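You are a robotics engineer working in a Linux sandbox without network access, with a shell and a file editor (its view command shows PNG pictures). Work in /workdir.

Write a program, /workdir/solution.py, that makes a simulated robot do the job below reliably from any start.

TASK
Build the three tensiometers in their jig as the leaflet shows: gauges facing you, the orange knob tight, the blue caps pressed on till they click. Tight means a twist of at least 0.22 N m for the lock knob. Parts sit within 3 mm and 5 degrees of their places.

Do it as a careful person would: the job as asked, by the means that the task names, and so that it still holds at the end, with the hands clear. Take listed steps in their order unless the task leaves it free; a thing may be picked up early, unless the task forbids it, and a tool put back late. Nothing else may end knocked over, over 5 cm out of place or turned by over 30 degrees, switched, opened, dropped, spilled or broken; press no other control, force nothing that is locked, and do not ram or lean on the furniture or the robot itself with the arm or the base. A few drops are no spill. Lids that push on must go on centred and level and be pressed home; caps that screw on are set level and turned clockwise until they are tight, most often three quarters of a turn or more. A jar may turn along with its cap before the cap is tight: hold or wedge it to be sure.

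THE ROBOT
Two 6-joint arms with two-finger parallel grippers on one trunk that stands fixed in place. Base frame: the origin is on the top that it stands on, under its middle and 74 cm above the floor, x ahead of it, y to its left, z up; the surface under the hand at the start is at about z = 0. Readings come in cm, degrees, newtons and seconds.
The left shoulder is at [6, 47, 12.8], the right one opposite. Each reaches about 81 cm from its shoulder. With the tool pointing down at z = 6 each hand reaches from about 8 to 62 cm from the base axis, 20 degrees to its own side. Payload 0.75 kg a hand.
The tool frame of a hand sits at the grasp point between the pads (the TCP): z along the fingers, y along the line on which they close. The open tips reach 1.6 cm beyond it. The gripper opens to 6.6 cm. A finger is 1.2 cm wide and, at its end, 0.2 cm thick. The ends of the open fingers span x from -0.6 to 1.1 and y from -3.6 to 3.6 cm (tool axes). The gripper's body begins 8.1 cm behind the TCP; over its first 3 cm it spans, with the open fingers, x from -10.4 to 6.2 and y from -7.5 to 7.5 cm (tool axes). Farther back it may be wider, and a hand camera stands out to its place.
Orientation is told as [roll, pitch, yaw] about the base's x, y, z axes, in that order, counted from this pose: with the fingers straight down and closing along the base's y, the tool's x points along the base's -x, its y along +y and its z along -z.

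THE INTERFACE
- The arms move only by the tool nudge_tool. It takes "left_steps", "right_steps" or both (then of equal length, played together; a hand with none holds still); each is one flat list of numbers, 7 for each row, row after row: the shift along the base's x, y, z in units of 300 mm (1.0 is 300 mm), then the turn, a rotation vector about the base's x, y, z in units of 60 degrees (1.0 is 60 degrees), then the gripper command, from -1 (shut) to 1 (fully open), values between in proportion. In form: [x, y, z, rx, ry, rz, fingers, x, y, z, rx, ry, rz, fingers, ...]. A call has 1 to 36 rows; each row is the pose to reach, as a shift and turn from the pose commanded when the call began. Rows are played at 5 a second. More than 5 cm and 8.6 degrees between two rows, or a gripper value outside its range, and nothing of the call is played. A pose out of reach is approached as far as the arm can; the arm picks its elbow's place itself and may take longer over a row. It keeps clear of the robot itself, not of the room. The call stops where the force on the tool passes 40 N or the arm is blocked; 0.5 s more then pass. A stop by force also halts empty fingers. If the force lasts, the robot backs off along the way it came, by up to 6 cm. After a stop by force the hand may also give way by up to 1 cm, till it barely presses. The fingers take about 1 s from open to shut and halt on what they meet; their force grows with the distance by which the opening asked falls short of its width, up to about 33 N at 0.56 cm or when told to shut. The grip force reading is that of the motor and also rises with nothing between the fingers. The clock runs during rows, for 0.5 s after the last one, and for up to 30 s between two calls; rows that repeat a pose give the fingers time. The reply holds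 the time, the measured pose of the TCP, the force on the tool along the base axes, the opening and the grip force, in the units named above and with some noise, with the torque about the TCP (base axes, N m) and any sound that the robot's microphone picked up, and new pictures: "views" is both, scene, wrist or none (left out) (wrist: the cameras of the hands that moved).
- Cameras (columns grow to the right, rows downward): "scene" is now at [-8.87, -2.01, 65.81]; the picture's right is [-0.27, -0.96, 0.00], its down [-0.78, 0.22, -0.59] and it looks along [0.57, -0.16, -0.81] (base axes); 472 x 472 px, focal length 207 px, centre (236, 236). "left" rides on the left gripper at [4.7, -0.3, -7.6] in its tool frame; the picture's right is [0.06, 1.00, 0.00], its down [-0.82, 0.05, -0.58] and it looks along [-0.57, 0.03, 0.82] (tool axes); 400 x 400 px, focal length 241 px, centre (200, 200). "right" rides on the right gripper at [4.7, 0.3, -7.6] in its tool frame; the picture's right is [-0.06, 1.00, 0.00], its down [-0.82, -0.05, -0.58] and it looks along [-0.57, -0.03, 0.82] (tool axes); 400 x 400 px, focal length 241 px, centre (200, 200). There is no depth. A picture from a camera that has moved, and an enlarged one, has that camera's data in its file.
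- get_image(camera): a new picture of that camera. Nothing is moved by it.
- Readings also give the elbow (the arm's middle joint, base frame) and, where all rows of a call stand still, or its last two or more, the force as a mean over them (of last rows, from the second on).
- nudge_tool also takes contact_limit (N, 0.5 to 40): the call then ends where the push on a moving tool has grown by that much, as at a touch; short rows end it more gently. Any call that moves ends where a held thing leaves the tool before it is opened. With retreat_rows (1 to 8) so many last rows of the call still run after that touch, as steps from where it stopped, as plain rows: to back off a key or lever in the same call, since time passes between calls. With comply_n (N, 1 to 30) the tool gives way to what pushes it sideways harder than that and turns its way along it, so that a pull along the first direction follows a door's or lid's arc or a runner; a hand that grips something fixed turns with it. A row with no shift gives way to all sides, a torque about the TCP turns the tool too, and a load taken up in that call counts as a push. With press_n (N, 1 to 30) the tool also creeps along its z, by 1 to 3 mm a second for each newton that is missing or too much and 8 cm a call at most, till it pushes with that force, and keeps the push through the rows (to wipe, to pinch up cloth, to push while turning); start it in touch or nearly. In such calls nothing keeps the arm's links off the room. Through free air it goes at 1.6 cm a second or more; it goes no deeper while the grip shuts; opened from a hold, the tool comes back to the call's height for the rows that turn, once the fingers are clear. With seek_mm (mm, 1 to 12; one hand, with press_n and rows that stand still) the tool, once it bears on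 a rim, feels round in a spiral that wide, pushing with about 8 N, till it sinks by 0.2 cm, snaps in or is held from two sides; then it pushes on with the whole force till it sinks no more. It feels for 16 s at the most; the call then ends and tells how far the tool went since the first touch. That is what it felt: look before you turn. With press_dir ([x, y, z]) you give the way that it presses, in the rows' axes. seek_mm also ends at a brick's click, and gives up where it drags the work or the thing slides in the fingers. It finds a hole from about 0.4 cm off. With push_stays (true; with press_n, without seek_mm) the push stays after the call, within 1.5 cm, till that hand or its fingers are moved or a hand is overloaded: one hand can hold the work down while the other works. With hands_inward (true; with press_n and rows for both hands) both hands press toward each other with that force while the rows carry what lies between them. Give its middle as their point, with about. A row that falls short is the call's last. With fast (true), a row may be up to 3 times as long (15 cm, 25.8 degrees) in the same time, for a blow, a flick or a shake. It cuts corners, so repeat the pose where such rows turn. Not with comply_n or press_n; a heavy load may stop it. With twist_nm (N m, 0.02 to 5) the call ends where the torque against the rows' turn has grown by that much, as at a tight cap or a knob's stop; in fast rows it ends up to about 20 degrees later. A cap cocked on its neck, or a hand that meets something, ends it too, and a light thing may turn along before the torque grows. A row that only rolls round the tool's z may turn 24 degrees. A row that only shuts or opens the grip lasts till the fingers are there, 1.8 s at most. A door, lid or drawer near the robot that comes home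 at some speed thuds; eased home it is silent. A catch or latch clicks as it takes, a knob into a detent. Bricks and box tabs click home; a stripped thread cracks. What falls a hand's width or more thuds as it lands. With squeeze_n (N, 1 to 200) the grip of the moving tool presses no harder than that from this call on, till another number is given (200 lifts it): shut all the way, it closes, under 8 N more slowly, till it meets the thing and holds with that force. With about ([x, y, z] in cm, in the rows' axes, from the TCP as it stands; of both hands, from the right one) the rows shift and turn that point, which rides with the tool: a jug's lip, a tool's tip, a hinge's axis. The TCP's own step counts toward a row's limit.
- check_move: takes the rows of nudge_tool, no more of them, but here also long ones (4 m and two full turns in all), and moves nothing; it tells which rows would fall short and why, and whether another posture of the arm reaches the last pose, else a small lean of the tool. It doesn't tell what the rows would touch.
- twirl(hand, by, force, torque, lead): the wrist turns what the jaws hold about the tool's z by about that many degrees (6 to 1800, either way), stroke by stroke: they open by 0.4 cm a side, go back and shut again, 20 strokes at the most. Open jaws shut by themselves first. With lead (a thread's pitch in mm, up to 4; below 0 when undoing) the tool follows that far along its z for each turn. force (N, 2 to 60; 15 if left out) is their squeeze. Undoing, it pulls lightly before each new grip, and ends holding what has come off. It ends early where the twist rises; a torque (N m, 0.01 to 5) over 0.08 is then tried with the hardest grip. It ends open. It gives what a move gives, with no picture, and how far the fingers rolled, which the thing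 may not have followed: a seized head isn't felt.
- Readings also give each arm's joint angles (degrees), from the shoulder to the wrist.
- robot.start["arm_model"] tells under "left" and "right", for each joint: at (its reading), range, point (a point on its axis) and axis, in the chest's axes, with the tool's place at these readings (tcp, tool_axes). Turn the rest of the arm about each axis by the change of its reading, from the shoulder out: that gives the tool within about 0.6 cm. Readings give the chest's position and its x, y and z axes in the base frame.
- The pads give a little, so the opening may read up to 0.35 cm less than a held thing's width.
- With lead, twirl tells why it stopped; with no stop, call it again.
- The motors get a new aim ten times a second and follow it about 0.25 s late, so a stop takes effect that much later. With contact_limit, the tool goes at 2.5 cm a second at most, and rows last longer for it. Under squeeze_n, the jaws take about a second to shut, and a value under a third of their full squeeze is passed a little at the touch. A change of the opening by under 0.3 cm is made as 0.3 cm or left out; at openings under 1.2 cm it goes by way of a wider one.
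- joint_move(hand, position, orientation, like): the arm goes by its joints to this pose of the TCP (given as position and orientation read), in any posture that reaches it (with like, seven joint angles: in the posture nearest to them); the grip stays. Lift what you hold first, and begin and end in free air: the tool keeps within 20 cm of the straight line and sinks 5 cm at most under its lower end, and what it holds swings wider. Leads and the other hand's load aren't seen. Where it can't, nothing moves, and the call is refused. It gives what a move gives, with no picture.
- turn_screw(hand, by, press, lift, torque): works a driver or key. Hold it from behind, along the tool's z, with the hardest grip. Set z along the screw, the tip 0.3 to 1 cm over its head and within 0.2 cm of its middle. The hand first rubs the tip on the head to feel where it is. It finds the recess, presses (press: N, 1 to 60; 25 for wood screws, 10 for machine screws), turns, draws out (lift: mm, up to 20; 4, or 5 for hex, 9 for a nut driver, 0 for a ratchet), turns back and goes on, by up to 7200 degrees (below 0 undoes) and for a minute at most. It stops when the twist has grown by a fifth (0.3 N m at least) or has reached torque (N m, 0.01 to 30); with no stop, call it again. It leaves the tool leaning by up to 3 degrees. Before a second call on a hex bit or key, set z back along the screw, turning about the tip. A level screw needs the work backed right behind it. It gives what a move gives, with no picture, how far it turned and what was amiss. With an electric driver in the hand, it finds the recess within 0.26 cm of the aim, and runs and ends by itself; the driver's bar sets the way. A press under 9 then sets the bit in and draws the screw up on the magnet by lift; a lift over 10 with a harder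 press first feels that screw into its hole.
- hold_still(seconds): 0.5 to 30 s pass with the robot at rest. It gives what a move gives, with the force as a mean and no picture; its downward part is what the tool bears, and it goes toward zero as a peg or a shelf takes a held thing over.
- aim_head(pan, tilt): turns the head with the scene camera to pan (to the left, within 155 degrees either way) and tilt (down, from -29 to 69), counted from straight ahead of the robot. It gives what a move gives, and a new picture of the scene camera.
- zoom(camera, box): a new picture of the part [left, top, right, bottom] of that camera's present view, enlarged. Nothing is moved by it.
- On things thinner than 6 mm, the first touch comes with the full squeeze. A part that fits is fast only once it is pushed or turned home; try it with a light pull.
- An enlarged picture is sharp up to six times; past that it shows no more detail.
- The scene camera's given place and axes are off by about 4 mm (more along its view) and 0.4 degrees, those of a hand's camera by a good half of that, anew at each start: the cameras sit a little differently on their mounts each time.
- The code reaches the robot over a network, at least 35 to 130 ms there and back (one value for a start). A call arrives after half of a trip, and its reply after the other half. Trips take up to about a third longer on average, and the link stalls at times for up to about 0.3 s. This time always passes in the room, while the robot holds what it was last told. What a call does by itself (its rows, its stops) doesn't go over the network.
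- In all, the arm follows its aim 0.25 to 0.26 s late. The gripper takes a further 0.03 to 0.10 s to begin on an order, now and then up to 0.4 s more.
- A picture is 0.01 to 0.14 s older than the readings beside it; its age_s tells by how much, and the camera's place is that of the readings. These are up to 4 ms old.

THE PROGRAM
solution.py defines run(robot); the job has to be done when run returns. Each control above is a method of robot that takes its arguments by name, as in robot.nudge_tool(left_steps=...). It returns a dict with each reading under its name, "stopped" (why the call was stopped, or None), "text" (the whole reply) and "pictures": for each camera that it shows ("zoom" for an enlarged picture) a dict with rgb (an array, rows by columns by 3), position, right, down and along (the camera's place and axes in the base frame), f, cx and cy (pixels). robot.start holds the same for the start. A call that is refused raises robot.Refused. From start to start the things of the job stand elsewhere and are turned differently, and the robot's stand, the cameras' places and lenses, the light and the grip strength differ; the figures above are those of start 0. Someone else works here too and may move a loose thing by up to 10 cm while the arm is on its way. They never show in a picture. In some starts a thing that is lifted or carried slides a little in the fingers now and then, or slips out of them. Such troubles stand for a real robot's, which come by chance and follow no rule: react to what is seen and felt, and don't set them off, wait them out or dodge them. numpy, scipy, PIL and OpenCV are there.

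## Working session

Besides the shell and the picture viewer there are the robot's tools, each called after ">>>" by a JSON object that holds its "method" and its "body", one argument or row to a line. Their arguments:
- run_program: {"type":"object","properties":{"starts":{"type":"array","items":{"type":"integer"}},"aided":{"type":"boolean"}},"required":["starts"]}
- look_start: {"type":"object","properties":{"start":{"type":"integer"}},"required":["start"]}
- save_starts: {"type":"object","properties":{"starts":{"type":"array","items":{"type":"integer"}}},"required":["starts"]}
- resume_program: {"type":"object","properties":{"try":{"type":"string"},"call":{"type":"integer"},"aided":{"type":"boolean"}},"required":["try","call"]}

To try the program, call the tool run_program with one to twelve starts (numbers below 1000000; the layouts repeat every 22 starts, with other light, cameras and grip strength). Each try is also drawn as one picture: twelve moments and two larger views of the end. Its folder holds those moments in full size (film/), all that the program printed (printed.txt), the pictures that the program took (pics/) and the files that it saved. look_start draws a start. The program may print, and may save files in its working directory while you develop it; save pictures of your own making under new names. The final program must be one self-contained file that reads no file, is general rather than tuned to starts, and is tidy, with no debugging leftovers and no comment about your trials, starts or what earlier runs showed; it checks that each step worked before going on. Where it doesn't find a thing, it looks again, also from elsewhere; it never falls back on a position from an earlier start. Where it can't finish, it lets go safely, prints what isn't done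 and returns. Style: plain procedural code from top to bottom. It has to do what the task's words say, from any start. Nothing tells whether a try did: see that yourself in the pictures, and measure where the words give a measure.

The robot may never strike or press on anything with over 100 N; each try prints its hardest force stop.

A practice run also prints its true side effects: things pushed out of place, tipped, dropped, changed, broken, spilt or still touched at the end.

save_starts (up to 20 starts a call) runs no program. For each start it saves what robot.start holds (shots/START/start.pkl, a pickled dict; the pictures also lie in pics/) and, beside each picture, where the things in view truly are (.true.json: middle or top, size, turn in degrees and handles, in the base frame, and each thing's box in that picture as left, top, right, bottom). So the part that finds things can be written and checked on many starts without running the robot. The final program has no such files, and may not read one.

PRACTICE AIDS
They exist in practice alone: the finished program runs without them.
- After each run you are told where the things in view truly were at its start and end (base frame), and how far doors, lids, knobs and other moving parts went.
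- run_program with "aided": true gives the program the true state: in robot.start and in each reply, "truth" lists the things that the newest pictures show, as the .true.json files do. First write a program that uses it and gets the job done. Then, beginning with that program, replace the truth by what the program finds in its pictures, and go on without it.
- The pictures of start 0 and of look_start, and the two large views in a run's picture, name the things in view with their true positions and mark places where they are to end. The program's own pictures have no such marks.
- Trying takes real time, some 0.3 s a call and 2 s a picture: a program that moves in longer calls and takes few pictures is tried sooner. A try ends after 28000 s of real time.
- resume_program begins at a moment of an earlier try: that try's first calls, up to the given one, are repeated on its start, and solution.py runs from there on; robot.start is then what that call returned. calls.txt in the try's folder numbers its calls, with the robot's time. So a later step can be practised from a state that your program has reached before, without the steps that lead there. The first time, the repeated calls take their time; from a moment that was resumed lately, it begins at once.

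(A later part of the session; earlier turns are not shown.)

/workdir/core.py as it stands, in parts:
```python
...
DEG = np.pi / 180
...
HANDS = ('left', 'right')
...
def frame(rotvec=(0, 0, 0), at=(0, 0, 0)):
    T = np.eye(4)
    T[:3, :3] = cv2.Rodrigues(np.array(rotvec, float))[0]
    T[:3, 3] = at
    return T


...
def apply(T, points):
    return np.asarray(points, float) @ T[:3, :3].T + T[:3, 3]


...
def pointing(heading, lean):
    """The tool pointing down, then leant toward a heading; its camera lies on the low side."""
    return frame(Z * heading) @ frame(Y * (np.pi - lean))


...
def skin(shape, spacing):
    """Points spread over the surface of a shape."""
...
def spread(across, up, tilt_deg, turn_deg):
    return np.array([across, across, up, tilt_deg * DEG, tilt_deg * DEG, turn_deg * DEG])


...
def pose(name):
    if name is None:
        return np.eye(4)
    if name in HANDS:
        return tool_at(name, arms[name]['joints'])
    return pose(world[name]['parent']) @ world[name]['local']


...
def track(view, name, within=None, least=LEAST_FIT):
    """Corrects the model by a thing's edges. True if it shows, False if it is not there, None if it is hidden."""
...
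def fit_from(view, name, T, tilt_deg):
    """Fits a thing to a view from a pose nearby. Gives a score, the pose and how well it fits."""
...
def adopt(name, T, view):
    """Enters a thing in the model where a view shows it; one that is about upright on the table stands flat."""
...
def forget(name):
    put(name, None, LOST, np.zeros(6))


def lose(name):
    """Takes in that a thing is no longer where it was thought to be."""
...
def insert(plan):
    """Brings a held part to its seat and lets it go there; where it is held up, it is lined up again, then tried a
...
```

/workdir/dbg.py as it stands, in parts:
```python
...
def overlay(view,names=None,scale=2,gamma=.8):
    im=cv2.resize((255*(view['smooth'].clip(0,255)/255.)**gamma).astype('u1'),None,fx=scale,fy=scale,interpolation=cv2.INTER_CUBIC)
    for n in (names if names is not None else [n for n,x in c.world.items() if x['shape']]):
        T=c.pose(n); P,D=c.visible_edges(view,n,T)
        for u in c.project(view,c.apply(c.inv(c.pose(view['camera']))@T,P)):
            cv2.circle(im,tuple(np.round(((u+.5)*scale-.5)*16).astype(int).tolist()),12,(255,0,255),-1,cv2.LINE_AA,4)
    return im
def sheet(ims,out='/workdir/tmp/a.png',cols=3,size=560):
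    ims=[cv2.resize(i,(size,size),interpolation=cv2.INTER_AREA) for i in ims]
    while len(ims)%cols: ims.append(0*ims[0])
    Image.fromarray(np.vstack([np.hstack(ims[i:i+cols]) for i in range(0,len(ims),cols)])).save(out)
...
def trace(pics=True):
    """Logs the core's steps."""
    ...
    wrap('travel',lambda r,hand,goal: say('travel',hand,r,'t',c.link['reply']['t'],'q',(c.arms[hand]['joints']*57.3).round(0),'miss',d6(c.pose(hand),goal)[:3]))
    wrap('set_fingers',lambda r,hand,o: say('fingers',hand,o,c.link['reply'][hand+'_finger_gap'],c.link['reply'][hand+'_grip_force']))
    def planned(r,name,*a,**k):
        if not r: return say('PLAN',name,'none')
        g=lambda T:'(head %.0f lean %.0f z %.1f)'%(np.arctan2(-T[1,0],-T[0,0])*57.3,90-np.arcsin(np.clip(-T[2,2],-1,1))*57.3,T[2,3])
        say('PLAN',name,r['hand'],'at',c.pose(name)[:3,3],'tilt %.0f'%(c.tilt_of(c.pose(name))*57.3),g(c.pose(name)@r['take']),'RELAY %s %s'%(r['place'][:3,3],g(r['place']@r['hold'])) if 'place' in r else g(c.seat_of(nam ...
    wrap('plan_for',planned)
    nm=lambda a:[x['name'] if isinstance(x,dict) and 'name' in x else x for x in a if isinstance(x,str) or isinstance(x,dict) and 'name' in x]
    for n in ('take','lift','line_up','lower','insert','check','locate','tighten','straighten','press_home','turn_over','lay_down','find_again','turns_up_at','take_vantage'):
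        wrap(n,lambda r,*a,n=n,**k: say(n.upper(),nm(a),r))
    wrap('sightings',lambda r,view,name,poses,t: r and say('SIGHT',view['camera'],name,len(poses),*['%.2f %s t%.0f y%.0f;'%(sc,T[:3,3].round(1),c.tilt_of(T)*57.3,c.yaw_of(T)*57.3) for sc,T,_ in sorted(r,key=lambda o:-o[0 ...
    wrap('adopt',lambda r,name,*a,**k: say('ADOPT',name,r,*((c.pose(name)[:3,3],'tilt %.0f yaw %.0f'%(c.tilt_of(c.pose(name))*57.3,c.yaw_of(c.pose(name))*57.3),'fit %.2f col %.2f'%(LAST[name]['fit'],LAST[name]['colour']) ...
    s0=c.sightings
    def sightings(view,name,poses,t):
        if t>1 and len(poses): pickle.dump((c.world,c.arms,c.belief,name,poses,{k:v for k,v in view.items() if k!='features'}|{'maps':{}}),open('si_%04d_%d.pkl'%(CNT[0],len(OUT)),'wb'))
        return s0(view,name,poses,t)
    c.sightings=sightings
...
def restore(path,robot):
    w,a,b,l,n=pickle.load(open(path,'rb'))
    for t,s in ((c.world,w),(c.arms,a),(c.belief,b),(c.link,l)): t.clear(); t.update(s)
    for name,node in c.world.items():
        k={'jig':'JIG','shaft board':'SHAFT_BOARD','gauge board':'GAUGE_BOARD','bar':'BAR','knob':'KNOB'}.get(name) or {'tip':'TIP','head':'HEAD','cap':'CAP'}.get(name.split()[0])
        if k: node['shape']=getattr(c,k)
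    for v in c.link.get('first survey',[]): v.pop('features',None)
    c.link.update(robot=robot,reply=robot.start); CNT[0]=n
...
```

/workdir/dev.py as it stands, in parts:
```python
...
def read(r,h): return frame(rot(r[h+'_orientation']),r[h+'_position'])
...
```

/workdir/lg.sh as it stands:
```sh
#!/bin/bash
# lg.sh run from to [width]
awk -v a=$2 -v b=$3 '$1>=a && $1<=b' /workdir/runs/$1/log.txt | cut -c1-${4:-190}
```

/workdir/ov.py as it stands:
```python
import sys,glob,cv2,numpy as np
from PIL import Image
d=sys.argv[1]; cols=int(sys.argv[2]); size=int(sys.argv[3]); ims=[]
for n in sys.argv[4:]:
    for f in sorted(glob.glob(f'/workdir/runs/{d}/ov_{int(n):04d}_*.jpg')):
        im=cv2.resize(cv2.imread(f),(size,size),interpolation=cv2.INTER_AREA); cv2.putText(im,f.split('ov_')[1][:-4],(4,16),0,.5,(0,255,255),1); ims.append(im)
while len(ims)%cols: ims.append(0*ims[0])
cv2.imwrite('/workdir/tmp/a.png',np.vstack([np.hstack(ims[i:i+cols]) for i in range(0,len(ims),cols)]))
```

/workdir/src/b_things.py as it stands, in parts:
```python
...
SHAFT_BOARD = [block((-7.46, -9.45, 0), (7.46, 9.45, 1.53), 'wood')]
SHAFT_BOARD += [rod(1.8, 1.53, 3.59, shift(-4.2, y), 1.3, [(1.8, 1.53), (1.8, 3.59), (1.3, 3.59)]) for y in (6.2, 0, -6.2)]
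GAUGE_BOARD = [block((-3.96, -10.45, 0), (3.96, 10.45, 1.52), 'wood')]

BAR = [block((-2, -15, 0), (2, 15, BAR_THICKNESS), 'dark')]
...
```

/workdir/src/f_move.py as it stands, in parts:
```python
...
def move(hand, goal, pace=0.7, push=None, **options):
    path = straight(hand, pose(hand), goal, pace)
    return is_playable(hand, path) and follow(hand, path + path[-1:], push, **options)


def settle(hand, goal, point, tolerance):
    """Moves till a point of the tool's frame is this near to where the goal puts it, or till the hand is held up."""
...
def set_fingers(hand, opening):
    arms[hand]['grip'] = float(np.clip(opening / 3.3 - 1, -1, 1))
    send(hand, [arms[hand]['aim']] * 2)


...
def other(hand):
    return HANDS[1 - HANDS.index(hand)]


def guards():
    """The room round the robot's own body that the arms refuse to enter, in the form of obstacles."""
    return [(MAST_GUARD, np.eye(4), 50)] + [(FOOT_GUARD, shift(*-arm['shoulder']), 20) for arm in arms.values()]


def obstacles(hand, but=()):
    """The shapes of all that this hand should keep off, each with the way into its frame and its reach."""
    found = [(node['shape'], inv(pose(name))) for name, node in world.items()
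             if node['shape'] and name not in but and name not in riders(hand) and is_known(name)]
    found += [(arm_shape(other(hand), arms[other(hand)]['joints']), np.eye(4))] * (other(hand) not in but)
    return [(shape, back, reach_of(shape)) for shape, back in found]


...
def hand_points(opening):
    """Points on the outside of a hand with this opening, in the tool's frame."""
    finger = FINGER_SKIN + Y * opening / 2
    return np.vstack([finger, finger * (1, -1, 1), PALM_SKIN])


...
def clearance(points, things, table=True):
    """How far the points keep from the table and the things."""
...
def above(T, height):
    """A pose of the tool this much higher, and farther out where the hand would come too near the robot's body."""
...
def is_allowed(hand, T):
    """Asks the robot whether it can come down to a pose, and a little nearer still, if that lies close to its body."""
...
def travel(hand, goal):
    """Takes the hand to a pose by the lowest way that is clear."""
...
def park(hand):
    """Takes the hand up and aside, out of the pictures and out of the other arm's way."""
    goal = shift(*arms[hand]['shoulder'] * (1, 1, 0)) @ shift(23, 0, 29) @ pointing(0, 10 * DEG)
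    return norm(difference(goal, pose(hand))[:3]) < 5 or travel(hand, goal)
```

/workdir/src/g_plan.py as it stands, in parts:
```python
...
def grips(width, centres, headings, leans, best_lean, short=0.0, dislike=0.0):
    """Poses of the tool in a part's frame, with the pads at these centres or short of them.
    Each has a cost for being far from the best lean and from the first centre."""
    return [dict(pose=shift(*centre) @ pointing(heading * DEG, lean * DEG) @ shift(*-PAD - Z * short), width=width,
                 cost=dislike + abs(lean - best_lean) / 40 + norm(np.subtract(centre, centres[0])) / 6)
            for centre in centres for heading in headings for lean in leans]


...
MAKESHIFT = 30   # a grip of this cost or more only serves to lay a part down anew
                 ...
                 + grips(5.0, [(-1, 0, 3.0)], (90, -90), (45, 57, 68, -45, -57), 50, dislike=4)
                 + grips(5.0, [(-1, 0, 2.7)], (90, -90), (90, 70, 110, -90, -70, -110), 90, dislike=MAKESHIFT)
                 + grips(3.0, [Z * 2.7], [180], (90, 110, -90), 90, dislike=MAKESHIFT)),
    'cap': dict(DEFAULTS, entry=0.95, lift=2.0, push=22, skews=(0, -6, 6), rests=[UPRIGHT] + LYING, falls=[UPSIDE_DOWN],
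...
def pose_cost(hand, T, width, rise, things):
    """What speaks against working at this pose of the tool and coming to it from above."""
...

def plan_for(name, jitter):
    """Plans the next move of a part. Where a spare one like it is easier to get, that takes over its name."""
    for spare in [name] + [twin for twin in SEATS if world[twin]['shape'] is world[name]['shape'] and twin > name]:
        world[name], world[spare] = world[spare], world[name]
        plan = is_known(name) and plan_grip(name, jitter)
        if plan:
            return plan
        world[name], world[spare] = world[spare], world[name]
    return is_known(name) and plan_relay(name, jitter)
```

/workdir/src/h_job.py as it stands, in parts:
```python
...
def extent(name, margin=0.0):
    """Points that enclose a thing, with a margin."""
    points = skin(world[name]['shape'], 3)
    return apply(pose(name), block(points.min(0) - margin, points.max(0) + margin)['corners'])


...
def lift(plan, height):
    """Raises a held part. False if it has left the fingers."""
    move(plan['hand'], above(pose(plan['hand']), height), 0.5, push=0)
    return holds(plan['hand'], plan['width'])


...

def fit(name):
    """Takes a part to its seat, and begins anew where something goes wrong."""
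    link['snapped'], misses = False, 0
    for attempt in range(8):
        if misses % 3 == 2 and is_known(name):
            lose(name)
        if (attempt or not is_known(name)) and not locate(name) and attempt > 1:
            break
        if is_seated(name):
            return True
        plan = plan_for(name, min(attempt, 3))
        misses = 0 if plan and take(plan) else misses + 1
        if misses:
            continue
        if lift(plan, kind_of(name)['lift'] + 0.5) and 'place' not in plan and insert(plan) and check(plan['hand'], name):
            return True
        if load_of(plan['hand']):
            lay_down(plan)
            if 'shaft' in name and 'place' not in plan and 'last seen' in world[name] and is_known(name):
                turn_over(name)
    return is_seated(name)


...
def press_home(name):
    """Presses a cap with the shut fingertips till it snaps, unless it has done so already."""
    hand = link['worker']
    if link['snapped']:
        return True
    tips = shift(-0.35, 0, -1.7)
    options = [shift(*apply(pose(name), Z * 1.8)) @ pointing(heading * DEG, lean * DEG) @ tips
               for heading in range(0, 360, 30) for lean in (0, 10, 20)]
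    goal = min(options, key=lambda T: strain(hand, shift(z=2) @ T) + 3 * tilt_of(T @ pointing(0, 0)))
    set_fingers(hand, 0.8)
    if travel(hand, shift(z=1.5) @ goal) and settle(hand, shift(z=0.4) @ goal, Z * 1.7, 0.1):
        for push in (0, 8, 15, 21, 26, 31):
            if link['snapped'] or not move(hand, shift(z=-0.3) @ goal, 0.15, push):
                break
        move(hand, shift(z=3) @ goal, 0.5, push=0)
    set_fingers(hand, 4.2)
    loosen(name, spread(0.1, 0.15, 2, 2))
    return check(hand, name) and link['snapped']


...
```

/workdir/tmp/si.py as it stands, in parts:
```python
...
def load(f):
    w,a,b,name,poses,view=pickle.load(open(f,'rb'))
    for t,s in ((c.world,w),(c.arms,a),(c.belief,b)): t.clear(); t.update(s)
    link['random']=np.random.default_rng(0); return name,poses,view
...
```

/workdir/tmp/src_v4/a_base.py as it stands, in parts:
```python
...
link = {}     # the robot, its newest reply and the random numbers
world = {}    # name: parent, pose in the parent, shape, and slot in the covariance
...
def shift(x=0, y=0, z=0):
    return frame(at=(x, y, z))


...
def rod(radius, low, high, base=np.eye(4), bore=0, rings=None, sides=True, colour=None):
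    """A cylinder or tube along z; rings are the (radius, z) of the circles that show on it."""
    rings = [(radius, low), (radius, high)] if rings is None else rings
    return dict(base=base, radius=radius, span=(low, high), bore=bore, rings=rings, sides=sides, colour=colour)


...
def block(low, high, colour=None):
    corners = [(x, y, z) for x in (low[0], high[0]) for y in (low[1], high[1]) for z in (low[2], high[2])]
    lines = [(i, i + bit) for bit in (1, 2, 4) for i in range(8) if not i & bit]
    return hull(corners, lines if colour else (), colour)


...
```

```bash
cd /workdir; ls -l --time-style=full-iso runs/046_start16/ | awk '{print $7,$9}' | grep -E "si_|cp_" | sort | cut -c1-8,19-60 | head -60; grep -E "PLAN|SIGHT|ADOPT|LOCATE|TURNS_UP|LAY_DOWN|FIT |NO |LOWER|TAKE |GAVE" runs/046_start16/log.txt | cut -c1-130
```

```text
00:00:27 si_0649_168.pkl
00:03:17 si_0679_201.pkl
00:03:29 si_0679_202.pkl
00:04:16 si_0682_206.pkl
23:46:51 si_0512_1.pkl
23:47:04 si_0512_2.pkl
23:48:00 si_0515_6.pkl
23:48:24 cp_head_1.pkl
23:51:51 si_0564_67.pkl
23:52:03 si_0564_68.pkl
23:52:39 si_0567_72.pkl
23:55:02 si_0597_105.pkl
23:55:15 si_0597_106.pkl
23:55:59 si_0600_110.pkl
23:58:23 cp_head_2.pkl
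23:59:29 si_0646_163.pkl
23:59:41 si_0646_164.pkl
512 SIGHT scene camera head 1 396 1.16 [ 34.4 -42.3   2. ] t22 y-31; 1.11 [ 35.1 -42.8   2.3] t30 y57; 1.10 [ 34.6 -42.4   1.8] t2
512 SIGHT scene camera head 1 396 1.29 [ 32.  -39.8   6.4] t125 y-8; 1.22 [ 31.8 -39.9   5.9] t116 y-0; 1.12 [ 31.9 -39.9   6. ] t
515 SIGHT right camera head 1 397 1.74 [ 35.7 -45.    5.4] t123 y166; 1.73 [ 35.7 -45.    5.4] t124 y157; 1.71 [ 35.7 -45.    5.4]
515 ADOPT head 1 True [ 35.82 -45.01   5.26] tilt 124 yaw 164 fit 0.89 col 1.00
515 LOCATE ['head 1'] True
515 PLAN head 1 right at [ 34.74 -47.17   1.58] tilt 0 (head 76 lean 45 z 5.4) (head 89 lean 45 z 18.3) spin 0 w 5.00
522 TAKE ['head 1'] True
538 LOWER ['head 1'] 0.01
542 FIT head 1 True [ 0.03  0.05  0.05  0.11 -3.84  1.38] t 1072.80
544 PLAN head 2 right at [ 35.82 -45.01   5.26] tilt 124 (head -11 lean 64 z 4.0) (head 14 lean 60 z 20.1) spin -30 w 3.00
550 look right head 2 NO 0.20,0.96 d0.04 
550 TAKE ['head 2'] False
554 LOCATE ['head 2'] True
555 PLAN head 2 right at [ 36.35 -44.85   5.16] tilt 123 (head -19 lean 63 z 3.9) (head 14 lean 60 z 20.1) spin -30 w 3.00
560 look right head 2 NO 0.25,0.92 d0.03 
560 TAKE ['head 2'] False
564 SIGHT scene camera head 2 396 2.44 [ 39.1 -47.3   3.1] t92 y-126; 2.44 [ 39.2 -47.4   2.9] t92 y-126; 2.44 [ 39.2 -47.4   3. ]
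564 SIGHT scene camera head 2 396 2.67 [ 39.4 -47.5   2.8] t93 y-126; 2.66 [ 39.4 -47.6   2.7] t93 y-126; 2.64 [ 39.3 -47.4   2.9]
567 SIGHT right camera head 2 397 1.86 [ 38.9 -47.3   3.2] t92 y-127; 1.85 [ 38.9 -47.3   3.2] t92 y-127; 1.85 [ 38.9 -47.3   3.2]
567 ADOPT head 2 True [ 38.93 -47.25   3.21] tilt 92 yaw -127 fit 0.76 col 1.00
567 LOCATE ['head 2'] True
567 PLAN head 2 right at [ 38.93 -47.25   3.21] tilt 92 (head 130 lean 49 z 3.6) (head -91 lean 45 z 20.3) spin 30 w 5.00
573 TAKE ['head 2'] False
577 LOCATE ['head 2'] True
577 PLAN head 2 right at [ 38.96 -47.28   3.21] tilt 92 (head 131 lean 49 z 3.6) (head -91 lean 45 z 20.3) spin 60 w 5.00
583 TAKE ['head 2'] False
587 LOCATE ['head 2'] True
587 PLAN head 2 right at [ 38.84 -47.34   3.21] tilt 92 (head 130 lean 48 z 3.6) (head -91 lean 45 z 20.3) spin 30 w 5.00
593 TAKE ['head 2'] False
597 SIGHT scene camera head 2 396 2.59 [ 39.6 -48.    2.3] t93 y-128; 2.57 [ 39.4 -47.8   2.5] t93 y-128; 2.56 [ 39.5 -47.8   2.5]
597 SIGHT scene camera head 2 396 2.71 [ 39.5 -47.9   2.5] t93 y-128; 2.70 [ 39.4 -47.8   2.7] t93 y-128; 2.68 [ 39.5 -47.9   2.5]
600 SIGHT right camera head 2 397 1.76 [ 38.9 -47.4   3.2] t93 y-129; 1.76 [ 38.9 -47.4   3.2] t92 y-129; 1.75 [ 38.9 -47.4   3.2]
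600 ADOPT head 2 True [ 38.88 -47.43   3.17] tilt 92 yaw -129 fit 0.75 col 1.00
600 LOCATE ['head 2'] True
600 PLAN head 2 right at [ 38.88 -47.43   3.17] tilt 92 (head 141 lean 12 z 4.0) RELAY [ 41.05 -49.89   1.85] (head -30 lean -0 z 
606 TAKE ['head 2'] False
610 LOCATE ['head 2'] True
610 PLAN head 2 right at [ 38.98 -47.47   3.17] tilt 91 (head 129 lean 48 z 3.6) (head -91 lean 45 z 20.3) spin 30 w 5.00
616 TAKE ['head 2'] False
620 LOCATE ['head 2'] True
620 PLAN head 2 right at [ 39.26 -47.41   3.16] tilt 92 (head 129 lean 48 z 3.6) (head -91 lean 45 z 20.3) spin 60 w 5.00
626 TAKE ['head 2'] False
626 FIT head 2 False [   9.32  -27.45  -13.33   57.77  -96.7  -102.97] t 1333.00
626 PLAN head 2 right at [ 39.08 -47.47   3.17] tilt 92 (head 129 lean 48 z 3.6) (head -91 lean 45 z 20.3) spin 30 w 5.00
632 TAKE ['head 2'] False
636 LOCATE ['head 2'] True
636 PLAN head 2 right at [ 38.81 -47.62   3.17] tilt 92 (head 128 lean 48 z 3.6) (head -91 lean 45 z 20.3) spin 30 w 5.00
642 TAKE ['head 2'] False
646 SIGHT scene camera head 2 396 2.30 [ 39.1 -48.1   2.6] t92 y-129; 2.30 [ 39.1 -48.1   2.7] t92 y-130; 2.26 [ 39.3 -48.2   2.5]
646 SIGHT scene camera head 2 396 2.31 [ 39.5 -48.4   2.2] t93 y-129; 2.30 [ 39.  -48.    2.7] t92 y-130; 2.29 [ 39.3 -48.2   2.4]
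649 SIGHT right camera head 2 397 1.77 [ 38.6 -47.8   3.1] t93 y-131; 1.77 [ 38.6 -47.8   3.2] t92 y-131; 1.76 [ 38.6 -47.8   3.1]
649 ADOPT head 2 True [ 38.65 -47.79   3.14] tilt 92 yaw -131 fit 0.74 col 1.00
649 LOCATE ['head 2'] True
649 PLAN head 2 right at [ 38.65 -47.79   3.14] tilt 92 (head 139 lean 13 z 4.0) RELAY [ 41.05 -49.89   1.85] (head -30 lean -0 z 
655 TAKE ['head 2'] False
659 LOCATE ['head 2'] True
659 PLAN head 2 right at [ 38.76 -47.85   3.14] tilt 92 (head 139 lean 13 z 4.1) RELAY [ 41.05 -49.89   1.85] (head -30 lean -0 z 
665 TAKE ['head 2'] False
669 LOCATE ['head 2'] True
669 PLAN head 2 right at [ 39.17 -47.79   3.14] tilt 91 (head 126 lean 48 z 3.6) (head -91 lean 45 z 20.3) spin 30 w 5.00
675 TAKE ['head 2'] False
679 SIGHT scene camera head 2 396 2.29 [ 40.2 -48.4   2.3] t93 y-131; 2.28 [ 39.8 -47.9   2.9] t93 y-129; 2.26 [ 40.1 -48.2   2.6]
679 SIGHT scene camera head 2 396 2.41 [ 39.9 -48.1   2.8] t93 y-130; 2.39 [ 40.  -48.1   2.7] t93 y-130; 2.31 [ 39.9 -48.1   2.7]
682 SIGHT right camera head 2 397 1.82 [ 39.5 -47.8   3.1] t92 y-131; 1.82 [ 39.5 -47.8   3.1] t92 y-131; 1.80 [ 39.5 -47.8   3.2]
682 ADOPT head 2 True [ 39.5  -47.76   3.14] tilt 92 yaw -131 fit 0.74 col 1.00
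682 LOCATE ['head 2'] True
682 PLAN head 2 right at [ 39.5  -47.76   3.14] tilt 92 (head 139 lean 13 z 4.0) RELAY [ 41.05 -49.89   1.85] (head -30 lean -0 z 
688 TAKE ['head 2'] False
692 LOCATE ['head 2'] True
692 PLAN head 2 right at [ 39.63 -47.84   3.14] tilt 91 (head 127 lean 48 z 3.6) (head -91 lean 45 z 20.3) spin 60 w 5.00
698 TAKE ['head 2'] False
702 LOCATE ['head 2'] True
702 PLAN head 2 right at [ 39.81 -47.78   3.14] tilt 92 (head 139 lean 13 z 4.1) RELAY [ 41.05 -49.89   1.85] (head -30 lean -0 z 
708 TAKE ['head 2'] False
708 FIT head 2 False [  10.05  -27.91  -13.37   56.58  -98.36 -105.15] t 1603.20
708 GAVE UP head 2
```

```bash
cd /workdir && ./lg.sh 046_start16 567 573 150; ./lg.sh 046_start16 600 606 150; python3 ov.py 046_start16 3 460 570 571 572 603 604 605; ls runs/046_start16/ov_05[67]* ; uptime; ps aux --sort=-%cpu | head -4 | cut -c1-150
```

```text
567 SIGHT right camera head 2 397 1.86 [ 38.9 -47.3   3.2] t92 y-127; 1.85 [ 38.9 -47.3   3.2] t92 y-127; 1.85 [ 38.9 -47.3   3.2] t92 y-127;
567 ADOPT head 2 True [ 38.93 -47.25   3.21] tilt 92 yaw -127 fit 0.76 col 1.00
567 FIND_AGAIN ['head 2'] True
567 LOCATE ['head 2'] True
567 PLAN head 2 right at [ 38.93 -47.25   3.21] tilt 92 (head 130 lean 49 z 3.6) (head -91 lean 45 z 20.3) spin 30 w 5.00
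568 fingers right 6.60 6.61 0.10
569 travel right True t 1171.50 q [ 29.  -2. 139. -77.  35. -49.] miss [ 0.08 -0.   -0.03]
570 look right head 2 + 0.70,1.00 d0.13 
571   move r  miss [-0.03  0.14 -0.02] 0.7deg push None F [0.9, 0.8, 3.6]  gap 6.61
572 look right head 2 + 0.72,1.00 d0.06 
573   move r  miss [ 0.54 -0.03  1.09] 2.4deg push None F [-5.2, 0.7, 20.5]  gap 6.57
573 TAKE ['head 2'] False
600 SIGHT right camera head 2 397 1.76 [ 38.9 -47.4   3.2] t93 y-129; 1.76 [ 38.9 -47.4   3.2] t92 y-129; 1.75 [ 38.9 -47.4   3.2] t93 y-129;
600 ADOPT head 2 True [ 38.88 -47.43   3.17] tilt 92 yaw -129 fit 0.75 col 1.00
600 FIND_AGAIN ['head 2'] True
600 LOCATE ['head 2'] True
600 PLAN head 2 right at [ 38.88 -47.43   3.17] tilt 92 (head 141 lean 12 z 4.0) RELAY [ 41.05 -49.89   1.85] (head -30 lean -0 z 2.7) spin 0 w 5.00
601 fingers right 6.60 6.61 0.00
602 travel right True t 1288.60 q [  -0.    4.  117.   11.   46. -152.] miss [-0.06  0.05 -0.06]
603 look right head 2 + 0.73,1.00 d0.09 
604   move r  miss [ 0.03  0.01 -0.09] 0.2deg push None F [1.0, 1.1, 2.1]  gap 6.61
605 look right head 2 + 0.70,1.00 d0.02 
606   move r  miss [0.49 0.11 1.19] 1.4deg push None F [-6.9, -1.0, 31.9]  gap 6.61
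606 TAKE ['head 2'] False
runs/046_start16/ov_0560_right.jpg
runs/046_start16/ov_0570_right.jpg
runs/046_start16/ov_0572_right.jpg
 00:09:51 up 18:37,  0 users,  load average: 0.24, 0.20, 0.17
USER       PID %CPU %MEM    VSZ   RSS TTY      STAT START   TIME COMMAND
root         1  0.3  0.3  66456 14460 ?        S<Ll Dec26   4:24 /process_api --firecracker-init --addr 0.0.0.0:2024 --max-ws-buffer-size 32768 --bloc
root      3305  0.3  0.0      0     0 ?        I    Dec26   3:54 [kdamond.0]
```

View /workdir/tmp/a.png

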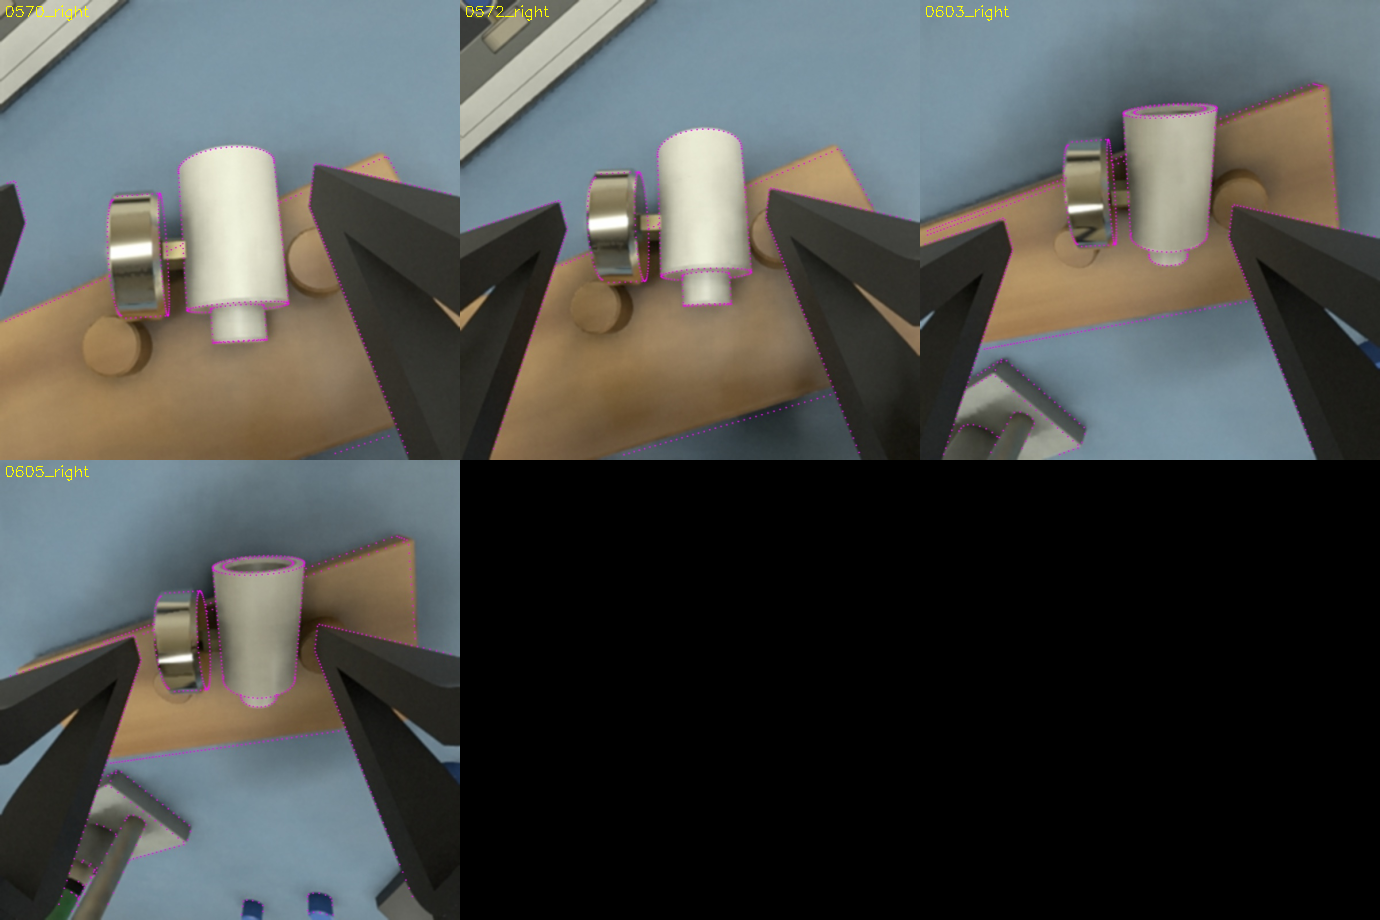

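```bash
cd /workdir && python3 - <<'EOF'
p='src/b_things.py'; s=open(p).read()
s=s.replace('''GAUGE_BOARD = [block((-3.96, -10.45, 0), (3.96, 10.45, 1.52), 'wood')]
''','''SHAFT_BOARD += [rod(0.7, 1.53, 3.05, shift(4.2, y), rings=(), sides=False) for y in (6.2, 0, -6.2)]
GAUGE_BOARD = [block((-3.96, -10.45, 0), (3.96, 10.45, 1.52), 'wood')]
GAUGE_BOARD += [rod(1.05, 1.52, 3.05, shift(1.2, y), rings=(), sides=False) for y in (7, 0, -7)]
''')
open(p,'w').write(s)
EOF
python3 build.py; grep -n "^PAD" src/*.py; sed -n '/^def rod/,/^def hull/p' src/a_base.py; cat > tmp/t103.py <<'EOF'
import sys; sys.path.insert(0,'/workdir')
import pickle, glob, numpy as np, dbg, core as c
ims=[]
for f in ('runs/046_start16/si_0600_110.pkl','runs/044_start37/si_0589_691.pkl',glob.glob('runs/041_start57/si_0670*')[0]):
    w,a,b,name,poses,view=pickle.load(open(f,'rb'))
    for t,s in ((c.world,w),(c.arms,a),(c.belief,b)): t.clear(); t.update(s)
    c.link['random']=np.random.default_rng(0)
    c.forget(name)
    for n in ('gauge board','shaft board'):
        print(c.track(view,n,np.diag(c.spread(.3,.05,.3,2)**2)))
    c.world['gauge board']['shape']=c.GAUGE_BOARD[:1]+[c.rod(1.05, 1.52, 3.05, c.shift(1.2, y)) for y in (7, 0, -7)]
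    c.world['shaft board']['shape']=c.SHAFT_BOARD[:4]+[c.rod(.7, 1.52, 3.05, c.shift(4.2, y)) for y in (6.2, 0, -6.2)]
    ims.append(dbg.overlay(view,None,2))
dbg.sheet(ims,size=520)
EOF
OMP_NUM_THREADS=1 python3 tmp/t103.py
```

```text
src/f_move.py:9:PAD = np.array([0.33, 0, 0.8])                                    # the middle of the pads in the tool's frame
def rod(radius, low, high, base=np.eye(4), bore=0, rings=None, sides=True, colour=None):
    """A cylinder or tube along z; rings are the (radius, z) of the circles that show on it."""
    rings = [(radius, low), (radius, high)] if rings is None else rings
    return dict(base=base, radius=radius, span=(low, high), bore=bore, rings=rings, sides=sides, colour=colour)


def hull(corners, lines=(), colour=None):
True
None
True
None
None
True
```

View /workdir/tmp/a.png

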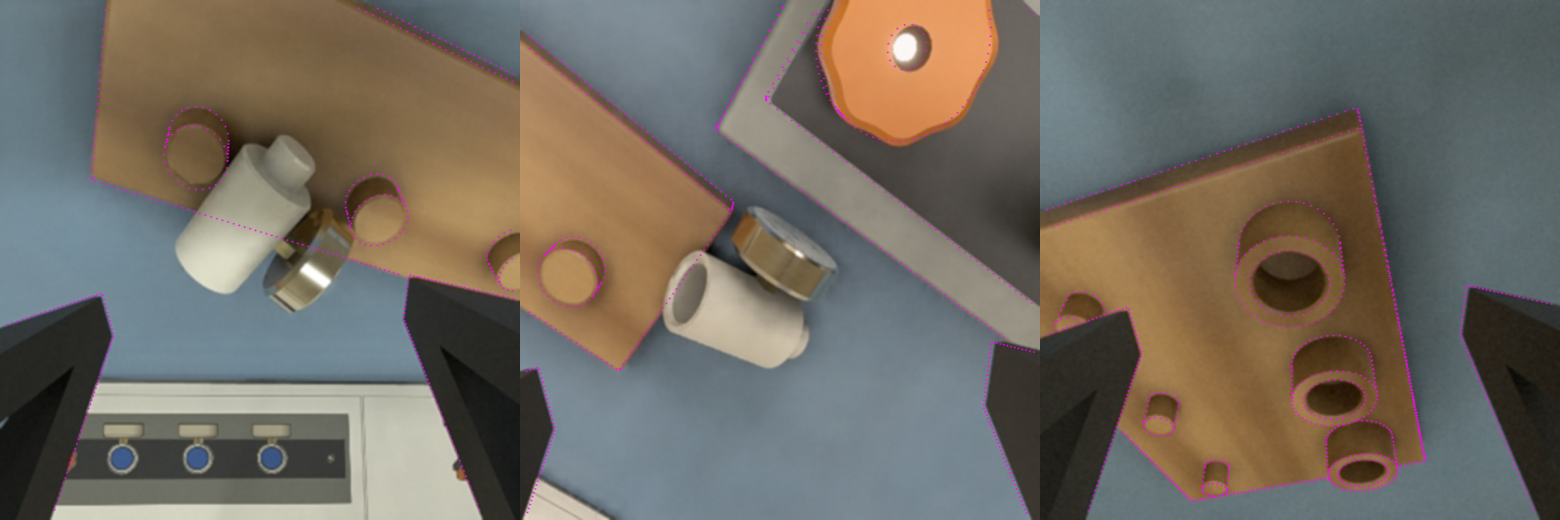

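```bash
cd /workdir && sed -i 's/rod(1.05, 1.52, 3.05/rod(1.0, 1.52, 3.05/' src/b_things.py && python3 - <<'EOF'
p='src/g_plan.py'; s=open(p).read()
old='''                 + grips(5.0, [(-1, 0, 2.7)], (90, -90), (90, 70, 110, -90, -70, -110), 90, dislike=MAKESHIFT)
'''
new='''                 + grips(5.0, [(-1, 0, z) for z in (2.7, 1.7, 3.7)], (90, -90), (90, 70, 110, 130, -90, -70, -110, -130), 90,
                         0.3, MAKESHIFT)
'''
assert old in s
s=s.replace(old,new)
open(p,'w').write(s)
EOF
python3 build.py; cat > tmp/t104.py <<'EOF'
import sys; sys.path.insert(0,'/workdir')
import pickle, glob, time, numpy as np, dbg, core as c
dbg.say=lambda *a: print(*a); dbg.trace(False)
class R:
    start={}
    class Refused(Exception): pass
    def check_move(s,**k): return dict(text='')
for f in sys.argv[1:]:
    run=f.split('/')[1]
    dbg.restore('runs/%s/cp_head_2.pkl'%run,R())
    w,a,b,name,poses,view=pickle.load(open(f,'rb'))
    for t,s in ((c.world,w),(c.arms,a),(c.belief,b)): t.clear(); t.update(s)
    c.world['gauge board']['shape']=c.GAUGE_BOARD; c.world['shaft board']['shape']=c.SHAFT_BOARD
    c.is_allowed=lambda h,T: True
    T=max((c.fit_from(view,name,poses[0],10) for i in range(4)),key=lambda o:o[0]); print(T[0])
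    c.adopt(name,T[1],view)
    t0=time.time(); p=c.plan_for(name,0); print('%.0fs'%(time.time()-t0))
    if p: print(c.apply(p['take'],c.PAD), 'clear',c.clearance(c.apply(c.pose(name)@p['take'],c.hand_points(6.6)),c.obstacles(p['hand'],[name])))
EOF
OMP_NUM_THREADS=1 python3 tmp/t104.py runs/046_start16/si_0600_110.pkl runs/046_start16/si_0682_206.pkl runs/044_start37/si_0589_691.pkl; sed -n '/^def settle/,/^def park/p' src/f_move.py
```

```text
1.7773706970986496
ADOPT head 2 True [ 38.88 -47.43   3.18] tilt 92 yaw -129 fit 0.74 col 1.00
PLAN head 2 none
2s
1.7003246219333785
ADOPT head 2 True [ 39.5  -47.76   3.15] tilt 92 yaw -131 fit 0.74 col 1.00
PLAN head 2 right at [ 39.5  -47.76   3.15] tilt 92 (head 139 lean 13 z 4.4) RELAY [ 41.05 -49.89   1.85] (head -30 lean -0 z 3.0) spin 0 w 5.0
7s
[-1.   0.3  1.7] clear 0.37505579890063695
1.6910804243147104
ADOPT head 2 True [ 40.06 -25.57   3.44] tilt 116 yaw 0 fit 0.73 col 1.00
PLAN head 2 none
2s
def settle(hand, goal, point, tolerance):
    """Moves till a point of the tool's frame is this near to where the goal puts it, or till the hand is held up."""
    miss = np.zeros(3)
    for _ in range(8):
        if not move(hand, goal):
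            return False
        before, miss = miss, apply(pose(hand), point) - apply(goal, point)
        held_up = norm(miss) > 0.9 or miss[2] > max(0.15, before[2] - 0.02) and before[2] > 0.15
        if held_up or norm(miss[:2]) < tolerance and abs(miss[2]) < 0.15:
            break
    return norm(miss) < 0.35


def set_fingers(hand, opening):
    arms[hand]['grip'] = float(np.clip(opening / 3.3 - 1, -1, 1))
    send(hand, [arms[hand]['aim']] * 2)


def load_of(hand):
    return next((name for name, node in world.items() if node['parent'] == hand and node['shape']), None)


def other(hand):
    return HANDS[1 - HANDS.index(hand)]


def guards():
    """The room round the robot's own body that the arms refuse to enter, in the form of obstacles."""
    return [(MAST_GUARD, np.eye(4), 50)] + [(FOOT_GUARD, shift(*-arm['shoulder']), 20) for arm in arms.values()]


def obstacles(hand, but=()):
    """The shapes of all that this hand should keep off, each with the way into its frame and its reach."""
    found = [(node['shape'], inv(pose(name))) for name, node in world.items()
             if node['shape'] and name not in but and name not in riders(hand) and is_known(name)]
    found += [(arm_shape(other(hand), arms[other(hand)]['joints']), np.eye(4))] * (other(hand) not in but)
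    return [(shape, back, reach_of(shape)) for shape, back in found]


def reach_of(shape):
    """How far a shape reaches from its origin."""
    return max(norm(solid['corners']).max() if 'planes' in solid else
               norm(solid['base'][:3, 3]) + np.hypot(solid['radius'], np.abs(solid['span']).max()) for solid in shape)


def hand_points(opening):
    """Points on the outside of a hand with this opening, in the tool's frame."""
    finger = FINGER_SKIN + Y * opening / 2
    return np.vstack([finger, finger * (1, -1, 1), PALM_SKIN])


def forearm_points(hand, T):
    """Points on the wrist's end of the forearm when the tool is at T."""
    return apply(chain(hand, joints_to_read(hand, T))[3], FOREARM_SKIN)


def clearance(points, things, table=True):
    """How far the points keep from the table and the things."""
    least = points[:, 2].min() if table else 3.0
    for shape, back, reach in things:
        own = apply(back, points)
        near = norm(own) < reach + 3
        if near.any():
            least = min(least, distance_to(shape, own[near]).min())
    return least


def strain(hand, T):
    """A cost for a pose of the tool that grows near the joints' limits, a stretched elbow and a straight wrist."""
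    joints = joints_to_read(hand, T)
    if not in_range(joints) or joints[2] < 22 * DEG:
        return np.inf
    margins = np.minimum(joints - JOINT_LOW, JOINT_HIGH - joints)
    lacks = np.r_[55 * DEG - joints[2], 35 * DEG - joints[4], joints[4] - 112 * DEG,
                  15 * DEG - margins[[1, 3, 5]], 15 * DEG - 8 * margins[0]].clip(0)
    return ((lacks / (12 * DEG)) ** 2).sum() + 0.15 * joints[3] ** 2 + 0.05 * joints[5] ** 2


def above(T, height):
    """A pose of the tool this much higher, and farther out where the hand would come too near the robot's body."""
    T = shift(z=height) @ T
    for shape, back, _ in guards():
        outward = apply(back, T[:3, 3]) * (1, 1, 0)
        while distance_to(shape, apply(back @ T, hand_points(4.5))).min() < 1.2:
            T = shift(*0.3 * outward / norm(outward)) @ T
    return T


def is_allowed(hand, T):
    """Asks the robot whether it can come down to a pose, and a little nearer still, if that lies close to its body."""
    if clearance(apply(T, hand_points(6.6)), guards(), table=False) > 2.5:
        return True
    body = min((np.zeros(3), arms[hand]['shoulder']), key=lambda point: norm(point - T[:3, 3]))
    inward = (body - T[:3, 3]) * (1, 1, 0)
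    stops = raised(hand, above(T, 3), 22), above(T, 3), shift(*0.3 * inward / norm(inward)) @ T
    way = [joints_to_read(hand, stop) for stop in stops]
    way.insert(0, (arms[hand]['joints'] + way[0]) / 2)
    rows = [float(number) for joints in way for number in row_to(hand, command_for(hand, joints))]
    return 'short' not in link['robot'].check_move(**{hand + '_steps': rows})['text']


def raised(hand, T, height):
    """The tool's pose lifted to a height, drawn in and unbent as far as the arm needs for that."""
    if T[2, 3] >= height:
        return T
    T = shift(z=height - T[2, 3]) @ T
    inward = (arms[hand]['shoulder'] - chain(hand, joints_for(hand, T))[4][:3, 3]) * (1, 1, 0)
    for _ in range(20):
        if joints_to_read(hand, T)[2] < 25 * DEG:
            T = shift(*inward / norm(inward)) @ T
    return tool_at(hand, joints_to_read(hand, T).clip(JOINT_LOW, JOINT_HIGH))


def travel(hand, goal):
    """Takes the hand to a pose by the lowest way that is clear."""
    if norm(difference(above(pose(hand), 0), pose(hand))) > 0.5:
        move(hand, above(pose(hand), 0), push=0)
    start, things, load = pose(hand), obstacles(hand), load_of(hand)
    own = points = hand_points(arms[hand]['opening'])
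    if load:
        points = np.vstack([own, apply(world[load]['local'], skin(world[load]['shape'], 1.2))])

    def room_at(T):
        return min(clearance(np.vstack([apply(T, points), forearm_points(hand, T)]), things),
                   clearance(apply(T, own), guards(), table=False) + 0.5)

    best, best_lack = None, np.inf
    for height in (0, 12, 16, 20, 24, 28, 32, 37):
        up, over = raised(hand, start, height), raised(hand, goal, height)
        legs = (straight(hand, start, up, 2.0), swing(hand, joints_to_read(hand, up), joints_to_read(hand, over)),
                straight(hand, over, goal, 1.8))
        if is_playable(hand, sum(legs, [])):
            rising, crossing, sinking = (min(room_at(tool_at(hand, joints)) for joints in leg) for leg in legs)
            lack = max(2 * (min(room_at(start), 0.6) - rising), 2.3 - crossing, 3 * (min(room_at(goal), 0.7) - sinking))
            if lack < best_lack - 0.1:
                best, best_lack = sum(legs, []), lack
            if lack < 0.3:
                break
    return best_lack < 1.2 and follow(hand, best + best[-1:] * 2, in_the_open=True)


def park(hand):
```

```bash
cd /workdir && sed -n '/^def move(/,/^def settle/p' src/f_move.py; grep -n "def pointing" -A5 src/*.py; python3 - <<'EOF'
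p='src/g_plan.py'; s=open(p).read()
s=s.replace('''def plan_for(name, jitter):''','''def plan_shove(name):
    """Chooses a hand, its pose behind a part, and a stroke that pushes the part toward open table."""
    whole = apply(pose(name), skin(world[name]['shape'], 1.0))
    middle, options = whole.mean(0), []
    for hand in HANDS:
        things, others = obstacles(hand, [other(hand)]) + guards(), obstacles(hand, [other(hand), name])
        for angle in np.arange(0, 360, 20) * DEG:
            way = apply(frame(Z * angle), X)
            if min(clearance(whole + Z / 2 + way * step, others, table=False) for step in (1, 2, 3, 4)) < -0.1:
                continue
            room = clearance(np.array([middle + 4 * way]), others + guards(), table=False) + link['random'].random()
            behind = shift(*middle + way * (((whole - middle) @ way).min() - 1.4))
            for heading, lean in np.mgrid[0:360:45, -15:46:15].reshape(2, -1).T:
                T = behind @ pointing(angle + heading * DEG, lean * DEG) @ FINGERTIPS
                cost = pose_cost(hand, T, -0.6, 4, things) + pose_cost(hand, shift(*5 * way) @ T, -0.6, 4, others + guards())
                options.append((cost - 4 * room, hand, T, 5 * way))
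    cost, hand, T, stroke = min(options, key=lambda option: option[0], default=[np.inf] * 4)
    return cost < MAKESHIFT and is_allowed(hand, T) and (hand, T, stroke)


def plan_for(name, jitter):''')
open(p,'w').write(s)
p='src/f_move.py'; s=open(p).read()
i=s.index('PAD = '); j=s.index('\n',i)+1
s=s[:j]+"FINGERTIPS = shift(-0.35, 0, -1.7)                                # the tool's pose from the middle of its fingers' ends\n"+s[j:]
open(p,'w').write(s)
p='src/h_job.py'; s=open(p).read()
s=s.replace('''    tips = shift(-0.35, 0, -1.7)
''','').replace("lean * DEG) @ tips","lean * DEG) @ FINGERTIPS")
s=s.replace('''def fit(name):''','''def shove(name):
    """Pushes a fallen part that the fingers can't get round a little way, with their ends."""
    plan = world[name]['parent'] is None and 0 < extent(name)[:, 2].max() < 9 and plan_shove(name)
    if plan:
        hand, T, stroke = plan
        park(other(hand))
        set_fingers(hand, 1.2)
        if travel(hand, above(T, 4)) and settle(hand, T, Z * 1.7, 0.2):
            move(hand, shift(*stroke) @ T, 0.4, push=0, contact_limit=12)
            move(hand, above(shift(*-stroke / 6) @ pose(hand), 4), push=0)
            lose(name)


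def fit(name):''')
s=s.replace('''        if misses:
            continue
        if lift(plan''','''        if misses in (3, 6):
            shove(name)
        if misses:
            continue
        if lift(plan''')
open(p,'w').write(s)
EOF
python3 build.py; sed -n 5,14p src/f_move.py; cat >> tmp/t104.py <<'EOF'
    t0=time.time(); p=c.plan_shove(name); print('shove %.0fs'%(time.time()-t0))
    if p: print(p[0],'tips',c.apply(p[1],(.35,0,1.7)),'z',p[1][:3,2],'y',p[1][:3,1],'stroke',p[2],'part axis',c.pose(name)[:3,2],'mid',c.extent(name).mean(0))
EOF
OMP_NUM_THREADS=1 python3 tmp/t104.py runs/046_start16/si_0600_110.pkl runs/046_start16/si_0682_206.pkl runs/044_start37/si_0589_691.pkl runs/044_start37/si_0476_546.pkl
```

```text
def move(hand, goal, pace=0.7, push=None, **options):
    path = straight(hand, pose(hand), goal, pace)
    return is_playable(hand, path) and follow(hand, path + path[-1:], push, **options)


def settle(hand, goal, point, tolerance):
src/a_base.py:65:def pointing(heading, lean):
src/a_base.py-66-    """The tool pointing down, then leant toward a heading; its camera lies on the low side."""
src/a_base.py-67-    return frame(Z * heading) @ frame(Y * (np.pi - lean))
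src/a_base.py-68-
src/a_base.py-69-
src/a_base.py-70-def tilt_of(T):
SOFTNESS = np.array([0.155, 0.155, 0.15, 0.52, 0.4, 0.5]) * DEG   # a joint's give for each N m
FRICTION = np.array([0.26, 0.25, 0.36, 0.14, 0.12, 0.22]) * DEG   # a joint's lag without load
DRAG = np.array([0, 0.05, 0, 0.05, 0.05, 0]) * DEG                # its further lag for each N m
USUAL_MISS = np.array([0.5, 0.5, 0.5, 1, 1, 1]) * DEG             # how far a free joint may end from its goal
PAD = np.array([0.33, 0, 0.8])                                    # the middle of the pads in the tool's frame
FINGERTIPS = shift(-0.35, 0, -1.7)                                # the tool's pose from the middle of its fingers' ends
FINGER_SKIN, PALM_SKIN = skin(finger_shape(0, 1), 0.9), skin(PALM + HAND_CAMERA, 1.5)
FOREARM_SKIN = skin([rod(3.5, -16, 2)], 2.5)


1.7773706970986496
ADOPT head 2 True [ 38.88 -47.43   3.18] tilt 92 yaw -129 fit 0.74 col 1.00
PLAN head 2 none
2s
shove 4s
right tips [ 32.8  -45.04   3.24] z [ 0.  0. -1.] y [0. 1. 0.] stroke [5. 0. 0.] part axis [-0.77  0.63 -0.04] mid [ 37.38 -44.97   3.26]
1.7003246219333785
ADOPT head 2 True [ 39.5  -47.76   3.15] tilt 92 yaw -131 fit 0.74 col 1.00
PLAN head 2 right at [ 39.5  -47.76   3.15] tilt 92 (head 139 lean 13 z 4.4) RELAY [ 41.05 -49.89   1.85] (head -30 lean -0 z 3.0) spin 0 w 5.0
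7s
[-1.   0.3  1.7] clear 0.37505579890063695
shove 4s
right tips [ 33.52 -45.32   3.23] z [ 0. -0. -1.] y [0.71 0.71 0.  ] stroke [5. 0. 0.] part axis [-0.75  0.66 -0.04] mid [ 38.08 -45.26   3.25]
1.6910804243147104
ADOPT head 2 True [ 40.06 -25.57   3.44] tilt 116 yaw 0 fit 0.73 col 1.00
PLAN head 2 none
2s
shove 4s
right tips [ 40.05 -27.7    2.22] z [-0.21  0.15 -0.97] y [0.57 0.82 0.  ] stroke [-0.87  4.92  0.  ] part axis [ 0.01  0.9  -0.44] mid [ 39.12 -23.13   2.23]
0.8284763731274001
ADOPT head 0 True [ 42.39 -29.31   2.58] tilt 32 yaw -86 fit 0.61 col 1.00
PLAN head 0 right at [ 42.39 -29.31   2.58] tilt 32 (head 118 lean 16 z 6.3) (head -165 lean 30 z 16.9) spin -60 w 3.0
2s
[-0.   0.   3.5] clear 0.8638336212365672
shove 5s
right tips [ 45.29 -29.17   4.58] z [ 0.  0. -1.] y [-0.42  0.91  0.  ] stroke [-4.7   1.71  0.  ] part axis [-0.43  0.31  0.85] mid [ 41.15 -27.56   4.5 ]
```

```bash
cd /workdir && sed -i 's/push=0, contact_limit=12)/push=0, contact_limit=15)/' src/h_job.py && python3 build.py && python3 - <<'EOF'
s=open('dbg.py').read()
s=s.replace("'turns_up_at','take_vantage'):","'turns_up_at','take_vantage','shove'):")
s=s.replace("""    for name,node in c.world.items():
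        k={'jig'""","""    for name,node in c.world.items():
        k={'jig'""")
open('dbg.py','w').write(s)
EOF
cat solution.py
```

```text
import sys; sys.path.insert(0, '/workdir')
import dbg, core as c
dbg.trace(); dbg.LIMIT[0]=2000
def run(robot):
    try:
        dbg.resume(robot, '044_start16', 'head 1', 508, ['head 1'])
        c.locate('head 1')
        dbg.go_on('head 1', 'head 2')
    finally:
        dbg.dump()
```

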